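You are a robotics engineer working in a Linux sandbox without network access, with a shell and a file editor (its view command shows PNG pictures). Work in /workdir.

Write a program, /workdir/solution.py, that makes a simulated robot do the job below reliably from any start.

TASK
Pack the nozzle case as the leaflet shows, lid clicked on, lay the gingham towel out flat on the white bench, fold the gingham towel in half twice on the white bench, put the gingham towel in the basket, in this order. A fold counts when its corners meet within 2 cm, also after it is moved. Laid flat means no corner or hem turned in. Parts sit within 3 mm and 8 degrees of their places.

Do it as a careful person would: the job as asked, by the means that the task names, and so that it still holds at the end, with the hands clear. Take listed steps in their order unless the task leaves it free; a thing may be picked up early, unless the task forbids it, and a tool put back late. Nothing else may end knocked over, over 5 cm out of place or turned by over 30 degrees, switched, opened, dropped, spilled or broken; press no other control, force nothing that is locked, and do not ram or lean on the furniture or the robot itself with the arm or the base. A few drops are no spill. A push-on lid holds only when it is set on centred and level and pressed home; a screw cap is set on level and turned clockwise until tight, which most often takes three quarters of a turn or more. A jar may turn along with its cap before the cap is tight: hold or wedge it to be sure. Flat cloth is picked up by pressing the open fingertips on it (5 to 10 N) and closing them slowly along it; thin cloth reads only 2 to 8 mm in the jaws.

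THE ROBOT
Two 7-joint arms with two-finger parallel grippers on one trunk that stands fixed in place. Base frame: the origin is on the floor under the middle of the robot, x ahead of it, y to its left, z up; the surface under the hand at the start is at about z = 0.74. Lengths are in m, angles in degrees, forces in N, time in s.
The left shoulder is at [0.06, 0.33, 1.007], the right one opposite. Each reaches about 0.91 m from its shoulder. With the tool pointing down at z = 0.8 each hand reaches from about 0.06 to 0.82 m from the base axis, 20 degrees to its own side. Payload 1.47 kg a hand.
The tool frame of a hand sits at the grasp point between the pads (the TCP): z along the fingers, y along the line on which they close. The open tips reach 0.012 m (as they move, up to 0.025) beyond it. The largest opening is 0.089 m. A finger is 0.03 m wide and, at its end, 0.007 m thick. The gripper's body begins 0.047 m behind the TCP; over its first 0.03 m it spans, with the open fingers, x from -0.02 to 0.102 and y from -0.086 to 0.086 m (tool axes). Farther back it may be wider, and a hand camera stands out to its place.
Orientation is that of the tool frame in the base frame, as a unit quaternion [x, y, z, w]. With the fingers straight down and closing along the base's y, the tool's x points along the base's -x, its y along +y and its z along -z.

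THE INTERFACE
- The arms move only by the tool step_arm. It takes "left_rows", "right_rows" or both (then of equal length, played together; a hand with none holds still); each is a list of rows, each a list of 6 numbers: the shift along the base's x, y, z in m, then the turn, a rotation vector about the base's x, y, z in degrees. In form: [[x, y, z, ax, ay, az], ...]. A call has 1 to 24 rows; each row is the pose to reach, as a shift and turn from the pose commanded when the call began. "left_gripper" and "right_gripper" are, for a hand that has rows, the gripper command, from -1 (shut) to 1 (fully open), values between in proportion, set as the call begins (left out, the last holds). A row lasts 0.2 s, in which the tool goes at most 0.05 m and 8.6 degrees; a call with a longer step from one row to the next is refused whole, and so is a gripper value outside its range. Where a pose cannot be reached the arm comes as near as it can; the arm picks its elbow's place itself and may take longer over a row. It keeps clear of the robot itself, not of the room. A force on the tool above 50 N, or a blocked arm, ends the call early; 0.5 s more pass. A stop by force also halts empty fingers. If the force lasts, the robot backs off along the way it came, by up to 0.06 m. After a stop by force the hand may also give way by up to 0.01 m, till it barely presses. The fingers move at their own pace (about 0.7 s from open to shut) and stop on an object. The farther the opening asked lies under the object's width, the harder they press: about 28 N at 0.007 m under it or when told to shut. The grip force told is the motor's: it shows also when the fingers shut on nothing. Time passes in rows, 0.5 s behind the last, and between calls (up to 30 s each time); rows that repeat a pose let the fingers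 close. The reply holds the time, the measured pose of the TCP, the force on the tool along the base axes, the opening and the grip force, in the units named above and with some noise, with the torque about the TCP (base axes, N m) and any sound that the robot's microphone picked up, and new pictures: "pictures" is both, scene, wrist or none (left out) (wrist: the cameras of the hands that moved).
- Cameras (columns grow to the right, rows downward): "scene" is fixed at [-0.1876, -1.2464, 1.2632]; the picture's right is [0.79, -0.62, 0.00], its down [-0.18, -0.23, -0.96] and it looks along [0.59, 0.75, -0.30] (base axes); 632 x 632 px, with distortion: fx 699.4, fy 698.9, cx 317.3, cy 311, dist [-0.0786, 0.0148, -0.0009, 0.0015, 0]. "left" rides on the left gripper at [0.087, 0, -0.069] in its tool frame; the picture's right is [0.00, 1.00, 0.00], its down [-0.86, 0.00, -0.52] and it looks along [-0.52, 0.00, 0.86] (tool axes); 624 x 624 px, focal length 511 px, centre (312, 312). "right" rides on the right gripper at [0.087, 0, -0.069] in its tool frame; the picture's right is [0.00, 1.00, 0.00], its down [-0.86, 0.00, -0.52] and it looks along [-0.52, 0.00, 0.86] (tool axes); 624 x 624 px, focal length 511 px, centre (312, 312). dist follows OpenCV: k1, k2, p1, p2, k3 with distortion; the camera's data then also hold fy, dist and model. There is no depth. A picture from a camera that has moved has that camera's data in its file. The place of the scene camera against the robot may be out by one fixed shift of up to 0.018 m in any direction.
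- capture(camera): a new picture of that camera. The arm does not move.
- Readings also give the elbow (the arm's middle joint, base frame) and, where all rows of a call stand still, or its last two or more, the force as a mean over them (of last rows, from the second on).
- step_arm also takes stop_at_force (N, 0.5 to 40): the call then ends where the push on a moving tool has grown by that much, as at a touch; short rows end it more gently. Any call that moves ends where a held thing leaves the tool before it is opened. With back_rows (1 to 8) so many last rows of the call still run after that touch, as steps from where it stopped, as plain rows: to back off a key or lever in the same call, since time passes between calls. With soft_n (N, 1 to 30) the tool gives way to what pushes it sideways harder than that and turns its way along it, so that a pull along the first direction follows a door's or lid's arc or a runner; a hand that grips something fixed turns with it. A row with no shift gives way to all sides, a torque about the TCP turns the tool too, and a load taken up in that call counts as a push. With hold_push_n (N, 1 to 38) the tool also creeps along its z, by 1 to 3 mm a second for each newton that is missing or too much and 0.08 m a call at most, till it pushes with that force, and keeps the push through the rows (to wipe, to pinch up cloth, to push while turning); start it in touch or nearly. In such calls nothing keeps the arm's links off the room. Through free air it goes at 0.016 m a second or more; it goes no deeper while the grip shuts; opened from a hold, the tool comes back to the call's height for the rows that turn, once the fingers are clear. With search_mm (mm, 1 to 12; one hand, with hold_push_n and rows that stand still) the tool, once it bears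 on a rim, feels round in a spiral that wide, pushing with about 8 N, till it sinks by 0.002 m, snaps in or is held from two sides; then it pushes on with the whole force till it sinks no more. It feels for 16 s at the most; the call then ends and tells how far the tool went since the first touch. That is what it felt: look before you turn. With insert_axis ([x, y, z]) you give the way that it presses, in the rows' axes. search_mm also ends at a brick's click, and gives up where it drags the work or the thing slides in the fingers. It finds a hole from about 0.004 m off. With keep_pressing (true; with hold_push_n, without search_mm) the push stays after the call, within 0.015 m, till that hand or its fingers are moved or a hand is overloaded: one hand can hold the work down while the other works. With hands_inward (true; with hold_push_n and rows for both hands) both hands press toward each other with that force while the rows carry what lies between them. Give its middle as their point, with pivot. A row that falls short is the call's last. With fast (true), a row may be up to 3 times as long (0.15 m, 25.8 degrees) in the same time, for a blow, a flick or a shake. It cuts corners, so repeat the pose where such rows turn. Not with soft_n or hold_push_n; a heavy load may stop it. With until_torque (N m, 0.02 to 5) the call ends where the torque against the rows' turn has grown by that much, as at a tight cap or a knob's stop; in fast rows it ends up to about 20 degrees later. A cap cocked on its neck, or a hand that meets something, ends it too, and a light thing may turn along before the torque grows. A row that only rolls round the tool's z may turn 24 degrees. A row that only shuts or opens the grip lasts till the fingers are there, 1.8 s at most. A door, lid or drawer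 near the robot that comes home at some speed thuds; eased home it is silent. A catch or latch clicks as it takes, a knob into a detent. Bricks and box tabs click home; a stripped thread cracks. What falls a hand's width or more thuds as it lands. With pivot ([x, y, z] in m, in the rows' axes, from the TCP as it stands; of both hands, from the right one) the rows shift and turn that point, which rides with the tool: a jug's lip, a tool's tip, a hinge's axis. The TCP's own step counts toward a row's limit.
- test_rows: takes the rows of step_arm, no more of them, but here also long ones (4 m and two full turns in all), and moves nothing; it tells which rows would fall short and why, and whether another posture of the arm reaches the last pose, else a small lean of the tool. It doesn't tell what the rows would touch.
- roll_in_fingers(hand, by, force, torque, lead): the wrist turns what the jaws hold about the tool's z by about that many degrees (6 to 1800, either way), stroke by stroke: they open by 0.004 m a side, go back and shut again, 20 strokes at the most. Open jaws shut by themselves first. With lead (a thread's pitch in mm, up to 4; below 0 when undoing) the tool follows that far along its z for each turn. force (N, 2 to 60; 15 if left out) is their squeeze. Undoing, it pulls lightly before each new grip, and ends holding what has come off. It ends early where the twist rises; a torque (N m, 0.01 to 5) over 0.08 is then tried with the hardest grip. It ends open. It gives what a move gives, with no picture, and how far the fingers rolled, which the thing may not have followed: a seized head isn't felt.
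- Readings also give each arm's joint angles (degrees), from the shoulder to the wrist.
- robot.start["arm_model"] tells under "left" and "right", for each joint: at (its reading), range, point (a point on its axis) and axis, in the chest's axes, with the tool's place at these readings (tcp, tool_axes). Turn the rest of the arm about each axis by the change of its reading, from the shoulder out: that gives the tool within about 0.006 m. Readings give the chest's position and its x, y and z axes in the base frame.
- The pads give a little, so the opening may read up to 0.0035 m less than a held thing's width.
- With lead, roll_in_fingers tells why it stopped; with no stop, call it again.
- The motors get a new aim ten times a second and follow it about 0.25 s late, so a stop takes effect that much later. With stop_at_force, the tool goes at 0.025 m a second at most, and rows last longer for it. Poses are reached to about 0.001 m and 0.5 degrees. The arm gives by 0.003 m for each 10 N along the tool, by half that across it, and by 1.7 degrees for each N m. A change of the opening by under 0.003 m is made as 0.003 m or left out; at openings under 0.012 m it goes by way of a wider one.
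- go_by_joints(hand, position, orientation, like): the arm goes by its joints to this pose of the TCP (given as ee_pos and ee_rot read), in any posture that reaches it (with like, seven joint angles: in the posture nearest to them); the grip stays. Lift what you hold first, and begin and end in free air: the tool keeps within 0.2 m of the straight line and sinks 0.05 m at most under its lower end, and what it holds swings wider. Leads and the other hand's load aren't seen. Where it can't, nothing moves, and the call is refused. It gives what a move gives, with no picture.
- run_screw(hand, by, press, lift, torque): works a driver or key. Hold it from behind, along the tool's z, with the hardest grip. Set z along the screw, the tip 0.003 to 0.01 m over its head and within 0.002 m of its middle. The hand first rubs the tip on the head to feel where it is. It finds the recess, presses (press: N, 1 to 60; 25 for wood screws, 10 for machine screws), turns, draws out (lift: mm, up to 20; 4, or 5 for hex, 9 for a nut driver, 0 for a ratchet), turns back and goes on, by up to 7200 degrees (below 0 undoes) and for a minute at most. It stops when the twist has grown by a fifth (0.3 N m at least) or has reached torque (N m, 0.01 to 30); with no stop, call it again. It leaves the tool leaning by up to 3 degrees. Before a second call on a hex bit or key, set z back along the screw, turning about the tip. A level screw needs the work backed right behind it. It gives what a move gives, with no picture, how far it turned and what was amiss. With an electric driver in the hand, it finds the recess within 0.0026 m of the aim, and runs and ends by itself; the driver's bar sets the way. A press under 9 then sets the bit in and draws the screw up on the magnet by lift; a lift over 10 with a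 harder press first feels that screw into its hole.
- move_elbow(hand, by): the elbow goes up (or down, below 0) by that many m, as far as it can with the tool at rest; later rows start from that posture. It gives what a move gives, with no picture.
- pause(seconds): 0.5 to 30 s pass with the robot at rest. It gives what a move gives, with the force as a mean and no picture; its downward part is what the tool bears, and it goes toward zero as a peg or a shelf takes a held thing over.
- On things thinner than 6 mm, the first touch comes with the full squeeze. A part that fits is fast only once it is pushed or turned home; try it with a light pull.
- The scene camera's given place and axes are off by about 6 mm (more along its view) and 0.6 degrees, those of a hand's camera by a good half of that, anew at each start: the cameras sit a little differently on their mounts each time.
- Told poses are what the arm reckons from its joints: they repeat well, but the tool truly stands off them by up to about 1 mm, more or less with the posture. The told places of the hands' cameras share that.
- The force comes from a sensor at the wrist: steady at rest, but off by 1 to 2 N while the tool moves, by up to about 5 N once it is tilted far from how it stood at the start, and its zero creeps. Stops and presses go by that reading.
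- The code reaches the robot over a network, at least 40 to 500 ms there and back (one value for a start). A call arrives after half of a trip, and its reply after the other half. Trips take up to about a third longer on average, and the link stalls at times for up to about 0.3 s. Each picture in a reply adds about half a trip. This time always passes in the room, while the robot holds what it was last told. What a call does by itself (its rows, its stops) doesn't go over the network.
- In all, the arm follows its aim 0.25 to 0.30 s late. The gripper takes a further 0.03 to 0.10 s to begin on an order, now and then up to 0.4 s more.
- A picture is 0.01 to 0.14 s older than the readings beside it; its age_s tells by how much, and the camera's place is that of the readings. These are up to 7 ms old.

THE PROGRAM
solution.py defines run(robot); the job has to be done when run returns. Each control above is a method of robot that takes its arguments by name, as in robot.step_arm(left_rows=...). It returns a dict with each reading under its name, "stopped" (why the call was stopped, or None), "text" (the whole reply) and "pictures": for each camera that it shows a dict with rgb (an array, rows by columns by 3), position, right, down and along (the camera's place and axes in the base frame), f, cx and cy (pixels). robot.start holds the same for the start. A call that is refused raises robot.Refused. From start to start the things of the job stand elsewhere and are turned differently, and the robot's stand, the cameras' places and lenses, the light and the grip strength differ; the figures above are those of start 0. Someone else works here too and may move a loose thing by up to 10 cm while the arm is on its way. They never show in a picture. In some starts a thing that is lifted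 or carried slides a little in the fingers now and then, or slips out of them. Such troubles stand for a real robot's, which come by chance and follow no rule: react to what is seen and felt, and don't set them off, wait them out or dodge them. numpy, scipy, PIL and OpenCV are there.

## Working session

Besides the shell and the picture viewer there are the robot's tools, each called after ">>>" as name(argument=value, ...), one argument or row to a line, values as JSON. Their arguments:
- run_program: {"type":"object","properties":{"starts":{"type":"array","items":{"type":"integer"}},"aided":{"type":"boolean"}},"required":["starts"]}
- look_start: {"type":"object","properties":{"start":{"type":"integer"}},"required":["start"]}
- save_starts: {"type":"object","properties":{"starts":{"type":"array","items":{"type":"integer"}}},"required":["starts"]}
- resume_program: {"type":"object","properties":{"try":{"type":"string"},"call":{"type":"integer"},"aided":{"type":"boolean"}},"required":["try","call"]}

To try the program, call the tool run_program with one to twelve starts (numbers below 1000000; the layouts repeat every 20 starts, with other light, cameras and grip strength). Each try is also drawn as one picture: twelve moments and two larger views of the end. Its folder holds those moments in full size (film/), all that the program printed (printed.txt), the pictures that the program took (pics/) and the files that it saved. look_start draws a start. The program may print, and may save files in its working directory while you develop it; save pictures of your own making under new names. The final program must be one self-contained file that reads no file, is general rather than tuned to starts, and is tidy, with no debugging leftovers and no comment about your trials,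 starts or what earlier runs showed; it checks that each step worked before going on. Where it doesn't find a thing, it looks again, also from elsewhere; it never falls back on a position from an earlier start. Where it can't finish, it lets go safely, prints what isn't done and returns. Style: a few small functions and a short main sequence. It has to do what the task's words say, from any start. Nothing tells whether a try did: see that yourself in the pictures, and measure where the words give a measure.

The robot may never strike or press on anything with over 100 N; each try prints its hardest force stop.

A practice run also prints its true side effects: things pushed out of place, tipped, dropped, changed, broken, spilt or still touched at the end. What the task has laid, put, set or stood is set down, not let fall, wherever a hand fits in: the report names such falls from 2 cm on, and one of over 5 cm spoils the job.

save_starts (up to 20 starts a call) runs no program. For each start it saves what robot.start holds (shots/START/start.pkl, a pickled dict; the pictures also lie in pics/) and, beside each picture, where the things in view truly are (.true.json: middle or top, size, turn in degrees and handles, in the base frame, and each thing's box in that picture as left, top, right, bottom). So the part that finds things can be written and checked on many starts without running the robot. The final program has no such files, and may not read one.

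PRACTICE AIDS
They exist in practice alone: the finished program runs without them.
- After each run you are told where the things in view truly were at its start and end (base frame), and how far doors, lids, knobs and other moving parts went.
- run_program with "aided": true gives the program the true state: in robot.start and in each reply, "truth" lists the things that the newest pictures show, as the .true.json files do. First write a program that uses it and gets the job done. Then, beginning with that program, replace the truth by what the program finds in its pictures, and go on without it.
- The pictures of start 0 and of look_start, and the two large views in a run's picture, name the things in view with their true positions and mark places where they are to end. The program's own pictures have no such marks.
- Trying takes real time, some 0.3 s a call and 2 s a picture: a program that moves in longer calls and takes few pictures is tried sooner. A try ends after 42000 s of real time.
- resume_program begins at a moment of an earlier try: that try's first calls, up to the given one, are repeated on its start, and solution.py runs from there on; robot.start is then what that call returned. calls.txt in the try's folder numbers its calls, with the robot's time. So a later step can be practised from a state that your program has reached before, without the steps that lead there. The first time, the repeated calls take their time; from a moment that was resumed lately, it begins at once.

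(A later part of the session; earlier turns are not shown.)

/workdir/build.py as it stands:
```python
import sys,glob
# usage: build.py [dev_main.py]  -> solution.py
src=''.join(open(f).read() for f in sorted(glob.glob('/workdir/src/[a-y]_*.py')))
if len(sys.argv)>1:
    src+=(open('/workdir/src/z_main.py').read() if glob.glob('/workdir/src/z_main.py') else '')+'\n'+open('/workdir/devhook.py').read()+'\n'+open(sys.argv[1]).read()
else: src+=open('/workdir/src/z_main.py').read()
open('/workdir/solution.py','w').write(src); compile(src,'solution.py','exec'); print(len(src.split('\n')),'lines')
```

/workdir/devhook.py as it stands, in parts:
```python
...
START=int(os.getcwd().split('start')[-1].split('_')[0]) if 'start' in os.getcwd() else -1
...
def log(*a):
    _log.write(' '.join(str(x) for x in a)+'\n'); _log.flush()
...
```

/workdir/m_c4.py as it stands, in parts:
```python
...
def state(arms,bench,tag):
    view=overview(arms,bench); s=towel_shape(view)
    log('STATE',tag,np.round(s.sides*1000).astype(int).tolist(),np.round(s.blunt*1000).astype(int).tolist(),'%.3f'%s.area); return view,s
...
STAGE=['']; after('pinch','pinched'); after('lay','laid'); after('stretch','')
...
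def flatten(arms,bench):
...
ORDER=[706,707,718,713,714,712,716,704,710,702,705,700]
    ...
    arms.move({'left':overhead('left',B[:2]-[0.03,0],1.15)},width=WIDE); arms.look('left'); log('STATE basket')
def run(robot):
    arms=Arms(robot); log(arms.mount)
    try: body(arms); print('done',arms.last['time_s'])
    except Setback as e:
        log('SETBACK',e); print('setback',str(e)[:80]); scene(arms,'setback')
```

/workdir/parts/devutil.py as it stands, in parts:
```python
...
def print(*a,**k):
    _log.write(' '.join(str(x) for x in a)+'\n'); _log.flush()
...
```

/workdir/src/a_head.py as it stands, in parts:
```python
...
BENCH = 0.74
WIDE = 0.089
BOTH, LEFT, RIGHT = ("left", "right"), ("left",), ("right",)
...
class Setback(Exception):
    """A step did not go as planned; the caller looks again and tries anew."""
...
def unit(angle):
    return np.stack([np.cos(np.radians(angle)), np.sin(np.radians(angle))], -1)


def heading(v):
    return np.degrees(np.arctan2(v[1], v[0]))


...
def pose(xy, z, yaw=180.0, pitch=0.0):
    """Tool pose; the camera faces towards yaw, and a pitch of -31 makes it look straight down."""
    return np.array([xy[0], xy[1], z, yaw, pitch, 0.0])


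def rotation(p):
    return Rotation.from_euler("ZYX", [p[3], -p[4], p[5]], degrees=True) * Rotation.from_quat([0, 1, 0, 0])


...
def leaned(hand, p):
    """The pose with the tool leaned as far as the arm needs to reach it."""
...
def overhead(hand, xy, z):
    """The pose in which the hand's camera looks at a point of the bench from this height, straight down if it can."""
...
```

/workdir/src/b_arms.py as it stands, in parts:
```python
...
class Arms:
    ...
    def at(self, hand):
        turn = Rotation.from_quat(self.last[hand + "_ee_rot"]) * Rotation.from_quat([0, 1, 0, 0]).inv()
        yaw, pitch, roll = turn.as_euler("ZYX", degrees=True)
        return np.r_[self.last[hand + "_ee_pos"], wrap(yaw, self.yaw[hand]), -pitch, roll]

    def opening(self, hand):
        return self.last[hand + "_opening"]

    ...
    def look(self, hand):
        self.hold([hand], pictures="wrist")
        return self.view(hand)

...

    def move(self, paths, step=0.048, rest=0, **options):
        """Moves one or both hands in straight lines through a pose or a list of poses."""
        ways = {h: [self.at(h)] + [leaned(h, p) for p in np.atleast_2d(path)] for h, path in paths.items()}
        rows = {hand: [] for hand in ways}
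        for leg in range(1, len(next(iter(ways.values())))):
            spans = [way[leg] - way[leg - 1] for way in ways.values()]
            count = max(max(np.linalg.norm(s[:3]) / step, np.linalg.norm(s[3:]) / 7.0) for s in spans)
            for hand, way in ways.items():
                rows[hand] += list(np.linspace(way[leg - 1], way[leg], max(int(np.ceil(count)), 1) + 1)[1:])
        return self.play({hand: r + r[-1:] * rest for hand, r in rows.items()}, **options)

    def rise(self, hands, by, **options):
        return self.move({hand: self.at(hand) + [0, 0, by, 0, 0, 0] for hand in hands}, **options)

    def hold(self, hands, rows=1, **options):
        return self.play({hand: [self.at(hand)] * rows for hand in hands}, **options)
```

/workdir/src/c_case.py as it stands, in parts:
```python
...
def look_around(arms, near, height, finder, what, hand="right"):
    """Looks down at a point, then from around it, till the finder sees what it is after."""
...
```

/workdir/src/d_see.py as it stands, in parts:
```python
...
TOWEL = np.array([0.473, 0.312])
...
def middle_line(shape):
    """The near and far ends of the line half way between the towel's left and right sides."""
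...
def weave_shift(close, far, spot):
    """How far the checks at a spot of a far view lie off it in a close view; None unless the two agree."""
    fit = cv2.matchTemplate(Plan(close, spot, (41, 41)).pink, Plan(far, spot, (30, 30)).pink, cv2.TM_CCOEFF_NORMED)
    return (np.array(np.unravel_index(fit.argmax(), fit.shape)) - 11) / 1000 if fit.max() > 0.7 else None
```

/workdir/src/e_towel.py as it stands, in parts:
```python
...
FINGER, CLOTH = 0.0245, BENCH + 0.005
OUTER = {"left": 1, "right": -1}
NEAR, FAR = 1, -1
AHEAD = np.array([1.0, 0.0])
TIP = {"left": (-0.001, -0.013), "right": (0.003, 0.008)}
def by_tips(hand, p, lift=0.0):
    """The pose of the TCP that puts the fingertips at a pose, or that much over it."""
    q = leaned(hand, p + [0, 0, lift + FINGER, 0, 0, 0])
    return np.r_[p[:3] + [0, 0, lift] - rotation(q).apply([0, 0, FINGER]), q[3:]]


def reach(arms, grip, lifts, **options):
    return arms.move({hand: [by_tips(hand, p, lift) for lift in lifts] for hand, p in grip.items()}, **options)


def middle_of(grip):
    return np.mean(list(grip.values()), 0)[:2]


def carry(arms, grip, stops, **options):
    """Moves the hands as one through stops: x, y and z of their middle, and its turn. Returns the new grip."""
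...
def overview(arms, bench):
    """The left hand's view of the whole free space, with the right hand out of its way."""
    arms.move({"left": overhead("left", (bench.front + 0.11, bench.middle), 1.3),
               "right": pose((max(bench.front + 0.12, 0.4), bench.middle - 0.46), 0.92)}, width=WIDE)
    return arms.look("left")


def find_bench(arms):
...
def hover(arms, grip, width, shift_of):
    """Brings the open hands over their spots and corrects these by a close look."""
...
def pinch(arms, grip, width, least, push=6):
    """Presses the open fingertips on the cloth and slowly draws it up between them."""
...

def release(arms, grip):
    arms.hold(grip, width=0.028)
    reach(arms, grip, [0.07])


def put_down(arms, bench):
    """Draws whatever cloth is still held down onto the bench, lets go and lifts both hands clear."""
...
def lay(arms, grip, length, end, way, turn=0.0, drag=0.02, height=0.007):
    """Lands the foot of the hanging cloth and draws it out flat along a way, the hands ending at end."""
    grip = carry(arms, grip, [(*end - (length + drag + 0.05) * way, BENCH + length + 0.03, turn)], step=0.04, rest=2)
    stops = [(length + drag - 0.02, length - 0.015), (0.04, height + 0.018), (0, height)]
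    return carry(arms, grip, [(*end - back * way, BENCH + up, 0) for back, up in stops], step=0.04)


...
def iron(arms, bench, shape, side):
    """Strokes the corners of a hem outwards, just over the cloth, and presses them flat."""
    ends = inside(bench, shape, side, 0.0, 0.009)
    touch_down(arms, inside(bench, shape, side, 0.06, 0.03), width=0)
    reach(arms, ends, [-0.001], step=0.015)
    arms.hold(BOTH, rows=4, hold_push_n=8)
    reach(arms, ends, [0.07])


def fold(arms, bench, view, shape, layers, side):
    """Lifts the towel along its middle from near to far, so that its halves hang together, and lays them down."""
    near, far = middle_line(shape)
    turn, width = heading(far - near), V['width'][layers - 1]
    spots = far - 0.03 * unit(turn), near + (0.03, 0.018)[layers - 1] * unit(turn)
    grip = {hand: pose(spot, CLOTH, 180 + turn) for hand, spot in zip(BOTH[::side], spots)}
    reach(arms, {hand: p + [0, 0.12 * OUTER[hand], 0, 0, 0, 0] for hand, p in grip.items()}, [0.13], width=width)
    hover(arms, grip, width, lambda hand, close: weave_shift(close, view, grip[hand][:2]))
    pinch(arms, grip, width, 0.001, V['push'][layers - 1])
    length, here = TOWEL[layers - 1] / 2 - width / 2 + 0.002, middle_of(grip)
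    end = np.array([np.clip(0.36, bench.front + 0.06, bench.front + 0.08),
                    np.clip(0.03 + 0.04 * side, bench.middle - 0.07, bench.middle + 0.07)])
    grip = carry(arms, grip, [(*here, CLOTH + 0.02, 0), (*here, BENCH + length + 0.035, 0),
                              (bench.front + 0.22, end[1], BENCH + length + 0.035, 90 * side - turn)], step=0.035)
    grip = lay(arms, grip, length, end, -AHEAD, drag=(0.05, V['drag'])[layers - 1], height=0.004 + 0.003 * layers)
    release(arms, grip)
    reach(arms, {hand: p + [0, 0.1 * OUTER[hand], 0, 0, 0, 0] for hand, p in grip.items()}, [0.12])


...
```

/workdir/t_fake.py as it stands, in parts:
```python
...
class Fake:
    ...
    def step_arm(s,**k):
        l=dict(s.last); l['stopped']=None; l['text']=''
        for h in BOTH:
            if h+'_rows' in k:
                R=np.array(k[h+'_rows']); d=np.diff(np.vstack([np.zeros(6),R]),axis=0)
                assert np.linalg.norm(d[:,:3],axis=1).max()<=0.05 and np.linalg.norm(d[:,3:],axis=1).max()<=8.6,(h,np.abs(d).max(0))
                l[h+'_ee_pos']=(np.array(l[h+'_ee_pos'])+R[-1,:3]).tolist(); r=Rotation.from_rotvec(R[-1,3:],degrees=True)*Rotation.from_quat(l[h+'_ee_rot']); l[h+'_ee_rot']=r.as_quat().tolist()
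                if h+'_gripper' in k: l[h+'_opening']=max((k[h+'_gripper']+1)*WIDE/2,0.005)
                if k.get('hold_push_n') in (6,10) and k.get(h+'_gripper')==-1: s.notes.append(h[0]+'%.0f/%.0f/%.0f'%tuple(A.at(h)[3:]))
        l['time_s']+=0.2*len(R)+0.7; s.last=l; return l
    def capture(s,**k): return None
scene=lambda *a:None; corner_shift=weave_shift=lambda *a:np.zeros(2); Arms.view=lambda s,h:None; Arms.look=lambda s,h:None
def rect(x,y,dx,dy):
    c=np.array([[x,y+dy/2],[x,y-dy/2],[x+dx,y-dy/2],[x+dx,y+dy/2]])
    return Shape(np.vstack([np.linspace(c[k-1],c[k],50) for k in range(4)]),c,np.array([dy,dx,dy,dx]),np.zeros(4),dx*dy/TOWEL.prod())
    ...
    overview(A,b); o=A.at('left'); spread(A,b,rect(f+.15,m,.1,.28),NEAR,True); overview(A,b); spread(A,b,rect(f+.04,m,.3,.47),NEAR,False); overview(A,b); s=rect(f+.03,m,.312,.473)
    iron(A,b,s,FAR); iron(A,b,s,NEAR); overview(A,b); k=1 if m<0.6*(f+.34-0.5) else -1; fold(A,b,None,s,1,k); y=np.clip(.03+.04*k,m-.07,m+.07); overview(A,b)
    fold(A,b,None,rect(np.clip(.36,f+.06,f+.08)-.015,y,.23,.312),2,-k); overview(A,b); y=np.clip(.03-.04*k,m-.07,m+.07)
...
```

```bash
cd /workdir; python - <<'E'
import re
p='src/b_arms.py'; s=open(p).read()
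s=s.replace('''    def move(self, paths, step=0.048, rest=0, **options):
        """Moves one or both hands in straight lines through a pose or a list of poses."""
''','''    def raise_elbow(self):
        """Brings the left elbow back over its arm, where it is clear of the wall."""
        if abs(self.last["left_joint angles"][2]) > 30:
            self.last = self.robot.move_elbow(hand="left", by=0.2)

    def move(self, paths, step=0.048, rest=0, **options):
        """Moves one or both hands in straight lines through a pose or a list of poses."""
        if "left" in paths and self.last["left_elbow"][1] > 0.38:
            self.raise_elbow()
''')
open(p,'w').write(s)
p='src/e_towel.py'; s=open(p).read()
s=s.replace('''    """The pose of the TCP that puts the fingertips at a pose, or that much over it."""
    q = leaned(hand, p + [0, 0, lift + FINGER, 0, 0, 0])
    return np.r_[p[:3] + [0, 0, lift] - rotation(q).apply([0, 0, FINGER]), q[3:]]
''','''    """The pose of the TCP that puts the fingertips at a pose, or that much short of it."""
    tips = p[:3] - rotation(p).apply([0, 0, lift])
    q = leaned(hand, np.r_[tips - rotation(p).apply([0, 0, FINGER]), p[3:]])
    return np.r_[tips - rotation(q).apply([0, 0, FINGER]), q[3:]]


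def leaning(grip, lean, way):
    """The grip with the wrists leaned ahead of the fingertips along a way."""
    return {hand: np.r_[p[:4], lean * unit(heading(-way) - p[3])] for hand, p in grip.items()}
''')
s=s.replace('''0.92)}, width=WIDE)
    return arms.look("left")''','''0.92)}, width=WIDE)
    arms.raise_elbow()
    return arms.look("left")''')
s=s.replace('''def release(arms, grip):
    arms.hold(grip, width=0.028)''','''def release(arms, grip, width=0.028):
    arms.hold(grip, width=width)''')
s=s.replace("    arms.hold(BOTH, rows=4, hold_push_n=8)","    arms.hold(BOTH, rows=V['iron'] if side == FAR else 4, hold_push_n=8)")
s=s[:s.index('def fold(')]+'''def lift_middle(arms, view, shape, layers, hands):
    """Lifts the towel along its middle with a far and a near hand, so that its halves hang together."""
    near, far = middle_line(shape)
    turn, length = heading(far - near), TOWEL[layers - 1] / 2 - 0.022
    spots = far - 0.03 * unit(turn), near + (0.03, 0.018)[layers - 1] * unit(turn)
    grip = {hand: pose(spot, CLOTH, 180 + turn) for hand, spot in zip(hands, spots)}
    reach(arms, {hand: p + [0, 0.12 * OUTER[hand], 0, 0, 0, 0] for hand, p in grip.items()}, [0.13], width=0.052)
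    hover(arms, grip, 0.052, lambda hand, close: weave_shift(close, view, grip[hand][:2]))
    pinch(arms, grip, 0.052, 0.001, 8)
    here = middle_of(grip)
    return carry(arms, grip, [(*here, CLOTH + 0.02, 0), (*here, BENCH + length + 0.035, -turn)], step=0.035), length


def stand_aside(arms, grip):
    reach(arms, {hand: p * [1, 1, 1, 1, 0, 0] + [0, 0.1 * OUTER[hand], 0, 0, 0, 0] for hand, p in grip.items()}, [0.12])


def fold_once(arms, bench, view, shape, side):
    grip, length = lift_middle(arms, view, shape, 1, BOTH[::side])
    end = np.array([np.clip(0.36, bench.front + 0.06, bench.front + 0.08),
                    np.clip(0.03 + 0.04 * side, bench.middle - 0.07, bench.middle + 0.07)])
    grip = carry(arms, grip, [(bench.front + 0.22, end[1], BENCH + length + 0.035, 90 * side)], step=0.035)
    grip = lay(arms, grip, length, end, -AHEAD, drag=0.05)
    release(arms, grip)
    stand_aside(arms, grip)


def fold_again(arms, bench, view, shape):
    grip, length = lift_middle(arms, view, shape, 2, BOTH)
    end, lean = np.array([bench.front + 0.19, bench.middle + 0.02]), V['lean']
    grip = lay(arms, leaning(grip, lean, ASIDE), length, end, ASIDE, drag=0.05, height=0.01 + lean / 10000)
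    release(arms, grip, 0.022)
    stand_aside(arms, grip)
    return end


def take_crease(arms, spot):
    lean, low = V['relean'], V['low']
    def grip_at(width):
        height = max(low, (width / 2 + 0.007) * np.sin(np.radians(lean)) + 0.003)
        return leaning({"left": pose(spot + [0, 0.003], BENCH + height)}, lean, ASIDE)
    reach(arms, grip_at(0.046), [0.08, 0.03], width=0.046)
    reach(arms, grip_at(0.046), [0], step=0.005, stop_at_force=4)
    for width in (0.03, 0.015, 0):
        reach(arms, grip_at(width), [0], width=width, rest=1)
    return grip_at(0)


def to_basket(arms, grip, basket):
    """Draws the folded towel by its crease over the basket's rim."""
    way, lift = unit(basket[2] + 90), BENCH + V['lift']
    grip = carry(arms, leaning(grip, 0, ASIDE), [(*middle_of(grip), BENCH + 0.02, 0), (*basket[:2] - 0.23 * way, BENCH + 0.03, basket[2])], step=0.025)
    grip = carry(arms, grip, [(*basket[:2] - 0.15 * way, lift, 0), (*basket[:2] - 0.11 * way, lift, 0)], step=0.02)
    grip = carry(arms, grip, [(*basket[:2] - 0.04 * way, lift, 0)], step=0.02)
    grip = carry(arms, grip, [(*basket[:2] + 0.045 * way, BENCH + 0.035, 0), (*basket[:2] + 0.055 * way, BENCH + 0.015, 0)], step=0.02)
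    arms.hold(LEFT, width=0.028)
    grip = carry(arms, leaning(grip, -8, way), [(*basket[:2] + 0.055 * way, BENCH + 0.024, 0), (*basket[:2] + 0.08 * way, BENCH + 0.016, 0)], step=0.008)
    arms.hold(LEFT, rows=5, hold_push_n=8)
    reach(arms, grip, [0.1])


'''
s=s.replace("AHEAD = np.array([1.0, 0.0])","AHEAD, ASIDE = np.eye(2)")
open(p,'w').write(s)
s=open('m_c4.py').read()
s=s[:s.index('ORDER=')]+'''ORDER=[806,807,818,813,814,812,816,804,810,802,805,800]
v=ORDER.index(START) if START in ORDER else 0
V=dict(zip(['lean','relean','low','lift'],[(0,0,.007,.10),(25,0,.006,.07),(40,40,.008,.10),(25,25,.007,.12),(0,25,.007,.07),(40,0,.005,.10),
   (0,0,.007,.13),(25,0,.006,.10),(40,40,.008,.07),(25,25,.007,.08),(0,0,.005,.08),(40,25,.006,.12)][v]),iron=[4,24][v%2],side=1 if START in(814,806,800) else -1)
def retry(arms,bench,f,tag):
    for k in range(3):
        view,s=state(arms,bench,tag)
        try: return f(view,s)
        except Setback as e:
            log('MISS',e); tag='again'
            if 'missed' not in str(e): raise
            arms.hold(BOTH,rows=3,width=0.045); arms.rise(BOTH,0.08); stand_aside(arms,{h:arms.at(h)-[0,0,0.1,0,0,0] for h in BOTH})
    raise Setback('pinch')
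def body(arms):
    log('VAR',V)
    bench=find_bench(arms); log('BENCH',bench); f,m,_=bench
    view,s,held=flatten(arms,bench)
    STAGE[0]='1'; retry(arms,bench,lambda view,s: fold_once(arms,bench,view,s,V['side']),'flat')
    STAGE[0]='2'; spot=retry(arms,bench,lambda view,s: fold_again(arms,bench,view,s),'fold1')
    view,s=state(arms,bench,'fold2')
    B=look_around(arms,(f+0.17,m+0.39),0.52,find_basket,'basket','left')[0]
    arms.move({'left':pose(spot+[0.04,0],0.84,180,0)}); arms.look('left')
    STAGE[0]='3'; g=take_crease(arms,spot); log('   w0.000 hold_push  o%.1f'%(arms.opening('left')*1000)); scene(arms,'pinched3'); to_basket(arms,g,B)
    arms.move({'left':overhead('left',B[:2]-[0.03,0],1.15)},width=WIDE); arms.look('left'); log('STATE basket')
'''+s[s.index('def run(robot)'):]
open('m_c5.py','w').write(s)
s=open('t_fake.py').read()
s=s[:s.index("    iron(A,b,s,FAR)")]+'''    iron(A,b,s,FAR); iron(A,b,s,NEAR); overview(A,b); k=1 if n in(14,6) else -1; fold_once(A,b,None,s,k); y=np.clip(.03+.04*k,m-.07,m+.07); overview(A,b)
    V.update(lean=40,relean=40); spot=fold_again(A,b,None,rect(np.clip(.36,f+.06,f+.08)-.015,y,.23,.312)); r.notes.append('R%.0f/%.0f'%tuple(A.at('right')[4:])); overview(A,b)
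    to_basket(A,take_crease(A,spot),np.r_[f+.18,m+.39,5]); put_down(A,b)
    print(n,'%.2f %.2f %.3f'%b,'ov%.0f/%.0f'%tuple(o[4:]),k,*r.notes,round(A.last['time_s']))
'''
s=s.replace("in (6,10)","in (6,8,10)").replace("    def capture","    def move_elbow(s,**k): return s.last\n    def capture")
open('t_fake.py','w').write(s)
E
python build.py m_c5.py && python t_fake.py 2>&1 | tail -22 | cut -c1-200
```

```text
947 lines
0 0.25 0.07 0.278 ov-31/0 -1 l180/-0/0 r180/-0/0 l90/0/0 r270/-0/0 l180/-0/0 r180/-0/0 l180/-0/-0 r180/-0/0 R-0/0 171
1 0.30 0.05 0.290 ov-31/0 -1 l180/-0/0 r180/-0/0 l90/0/0 r270/-0/0 l180/-0/0 r180/-0/0 l180/-0/-0 r180/-0/0 R-0/-0 171
2 0.30 0.00 0.252 ov-31/0 -1 l180/-0/0 r180/-0/0 l90/0/0 r270/-0/0 l180/-0/0 r180/-0/0 l180/-0/-0 r180/-0/0 R-0/0 171
3 0.25 0.00 0.285 ov-31/0 -1 l180/-0/0 r180/-0/0 l90/0/0 r270/-0/0 l180/-0/0 r180/-0/-0 l180/-0/0 r180/-0/-0 R-0/0 171
4 0.25 -0.05 0.278 ov-31/0 -1 l180/-0/0 r180/-0/0 l90/-0/0 r270/-0/0 l180/-0/0 r180/-0/-0 l180/-0/-0 r180/-0/-0 R-0/0 172
5 0.30 -0.01 0.275 ov-31/0 -1 l180/-0/0 r180/-0/0 l90/-0/0 r270/-0/0 l180/-0/-0 r180/-0/0 l180/-0/0 r180/-0/0 R-0/-0 171
6 0.25 0.17 0.273 ov-22/0 1 l180/-0/0 r180/-0/0 l90/-0/0 r270/-0/0 l180/-0/0 r180/-0/-0 l180/-0/0 r180/-0/0 R-0/0 171
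7 0.25 0.12 0.250 ov-28/0 -1 l180/-0/0 r180/-0/0 l90/-0/0 r270/-0/0 l180/-0/0 r180/-0/0 l180/-0/0 r180/-0/0 R-0/0 172
8 0.25 0.09 0.271 ov-31/0 -1 l180/-0/0 r180/-0/0 l90/-0/0 r270/-0/0 l180/-0/-0 r180/-0/0 l180/-0/0 r180/-0/0 R-0/-0 171
9 0.30 0.00 0.270 ov-31/0 -1 l180/-0/0 r180/-0/0 l90/-0/0 r270/-0/0 l180/-0/0 r180/-0/0 l180/-0/0 r180/-0/0 R-0/0 171
10 0.30 0.07 0.246 ov-31/0 -1 l180/-0/0 r180/-0/0 l90/-0/0 r270/-0/0 l180/-0/0 r180/-0/0 l180/-0/-0 r180/-0/0 R-0/0 171
11 0.25 0.06 0.249 ov-31/0 -1 l180/-0/0 r180/-0/0 l90/-0/0 r270/-0/0 l180/-0/0 r180/-0/0 l180/-0/0 r180/-0/0 R-0/0 171
12 0.35 0.01 0.257 ov-31/0 -1 l180/-0/0 r180/-0/0 l90/-0/0 r270/-0/0 l180/-0/0 r180/-0/0 l180/-0/0 r180/-0/0 R-0/0 171
13 0.20 -0.01 0.265 ov-31/0 -1 l180/-0/0 r180/-0/0 l90/-0/0 r270/-0/0 l180/-0/-0 r180/-0/0 l180/-0/-0 r180/-0/0 R-0/0 172
14 0.40 0.09 0.280 ov-31/0 1 l180/-0/0 r180/-0/0 l90/-0/0 r270/-0/0 l180/-0/0 r180/-0/0 l180/-0/0 r180/-0/0 R-0/0 172
15 0.25 0.09 0.278 ov-31/0 -1 l180/-0/0 r180/-0/0 l90/0/-0 r270/-0/0 l180/-0/0 r180/-0/0 l180/-0/-0 r180/-0/0 R-0/0 172
16 0.35 -0.04 0.248 ov-31/0 -1 l180/-0/0 r180/-0/0 l90/-0/0 r270/-0/0 l180/-0/0 r180/-0/0 l180/-0/0 r180/-0/0 R-0/0 172
17 0.30 0.08 0.252 ov-31/0 -1 l180/-0/0 r180/-0/0 l90/-0/-0 r270/-0/0 l180/-0/0 r180/-0/0 l180/-0/0 r180/-0/0 R-0/0 171
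18 0.20 0.13 0.275 ov-22/0 -1 l180/-0/0 r180/-0/0 l90/0/-0 r270/-0/0 l180/-0/0 r180/-0/-0 l180/-0/0 r180/-0/-0 R-0/-0 171
19 0.25 0.10 0.284 ov-31/0 -1 l180/-0/0 r180/-0/0 l90/-0/0 r270/-0/0 l180/-0/-0 r180/-0/0 l180/-0/-0 r180/-0/0 R-0/-0 171
```

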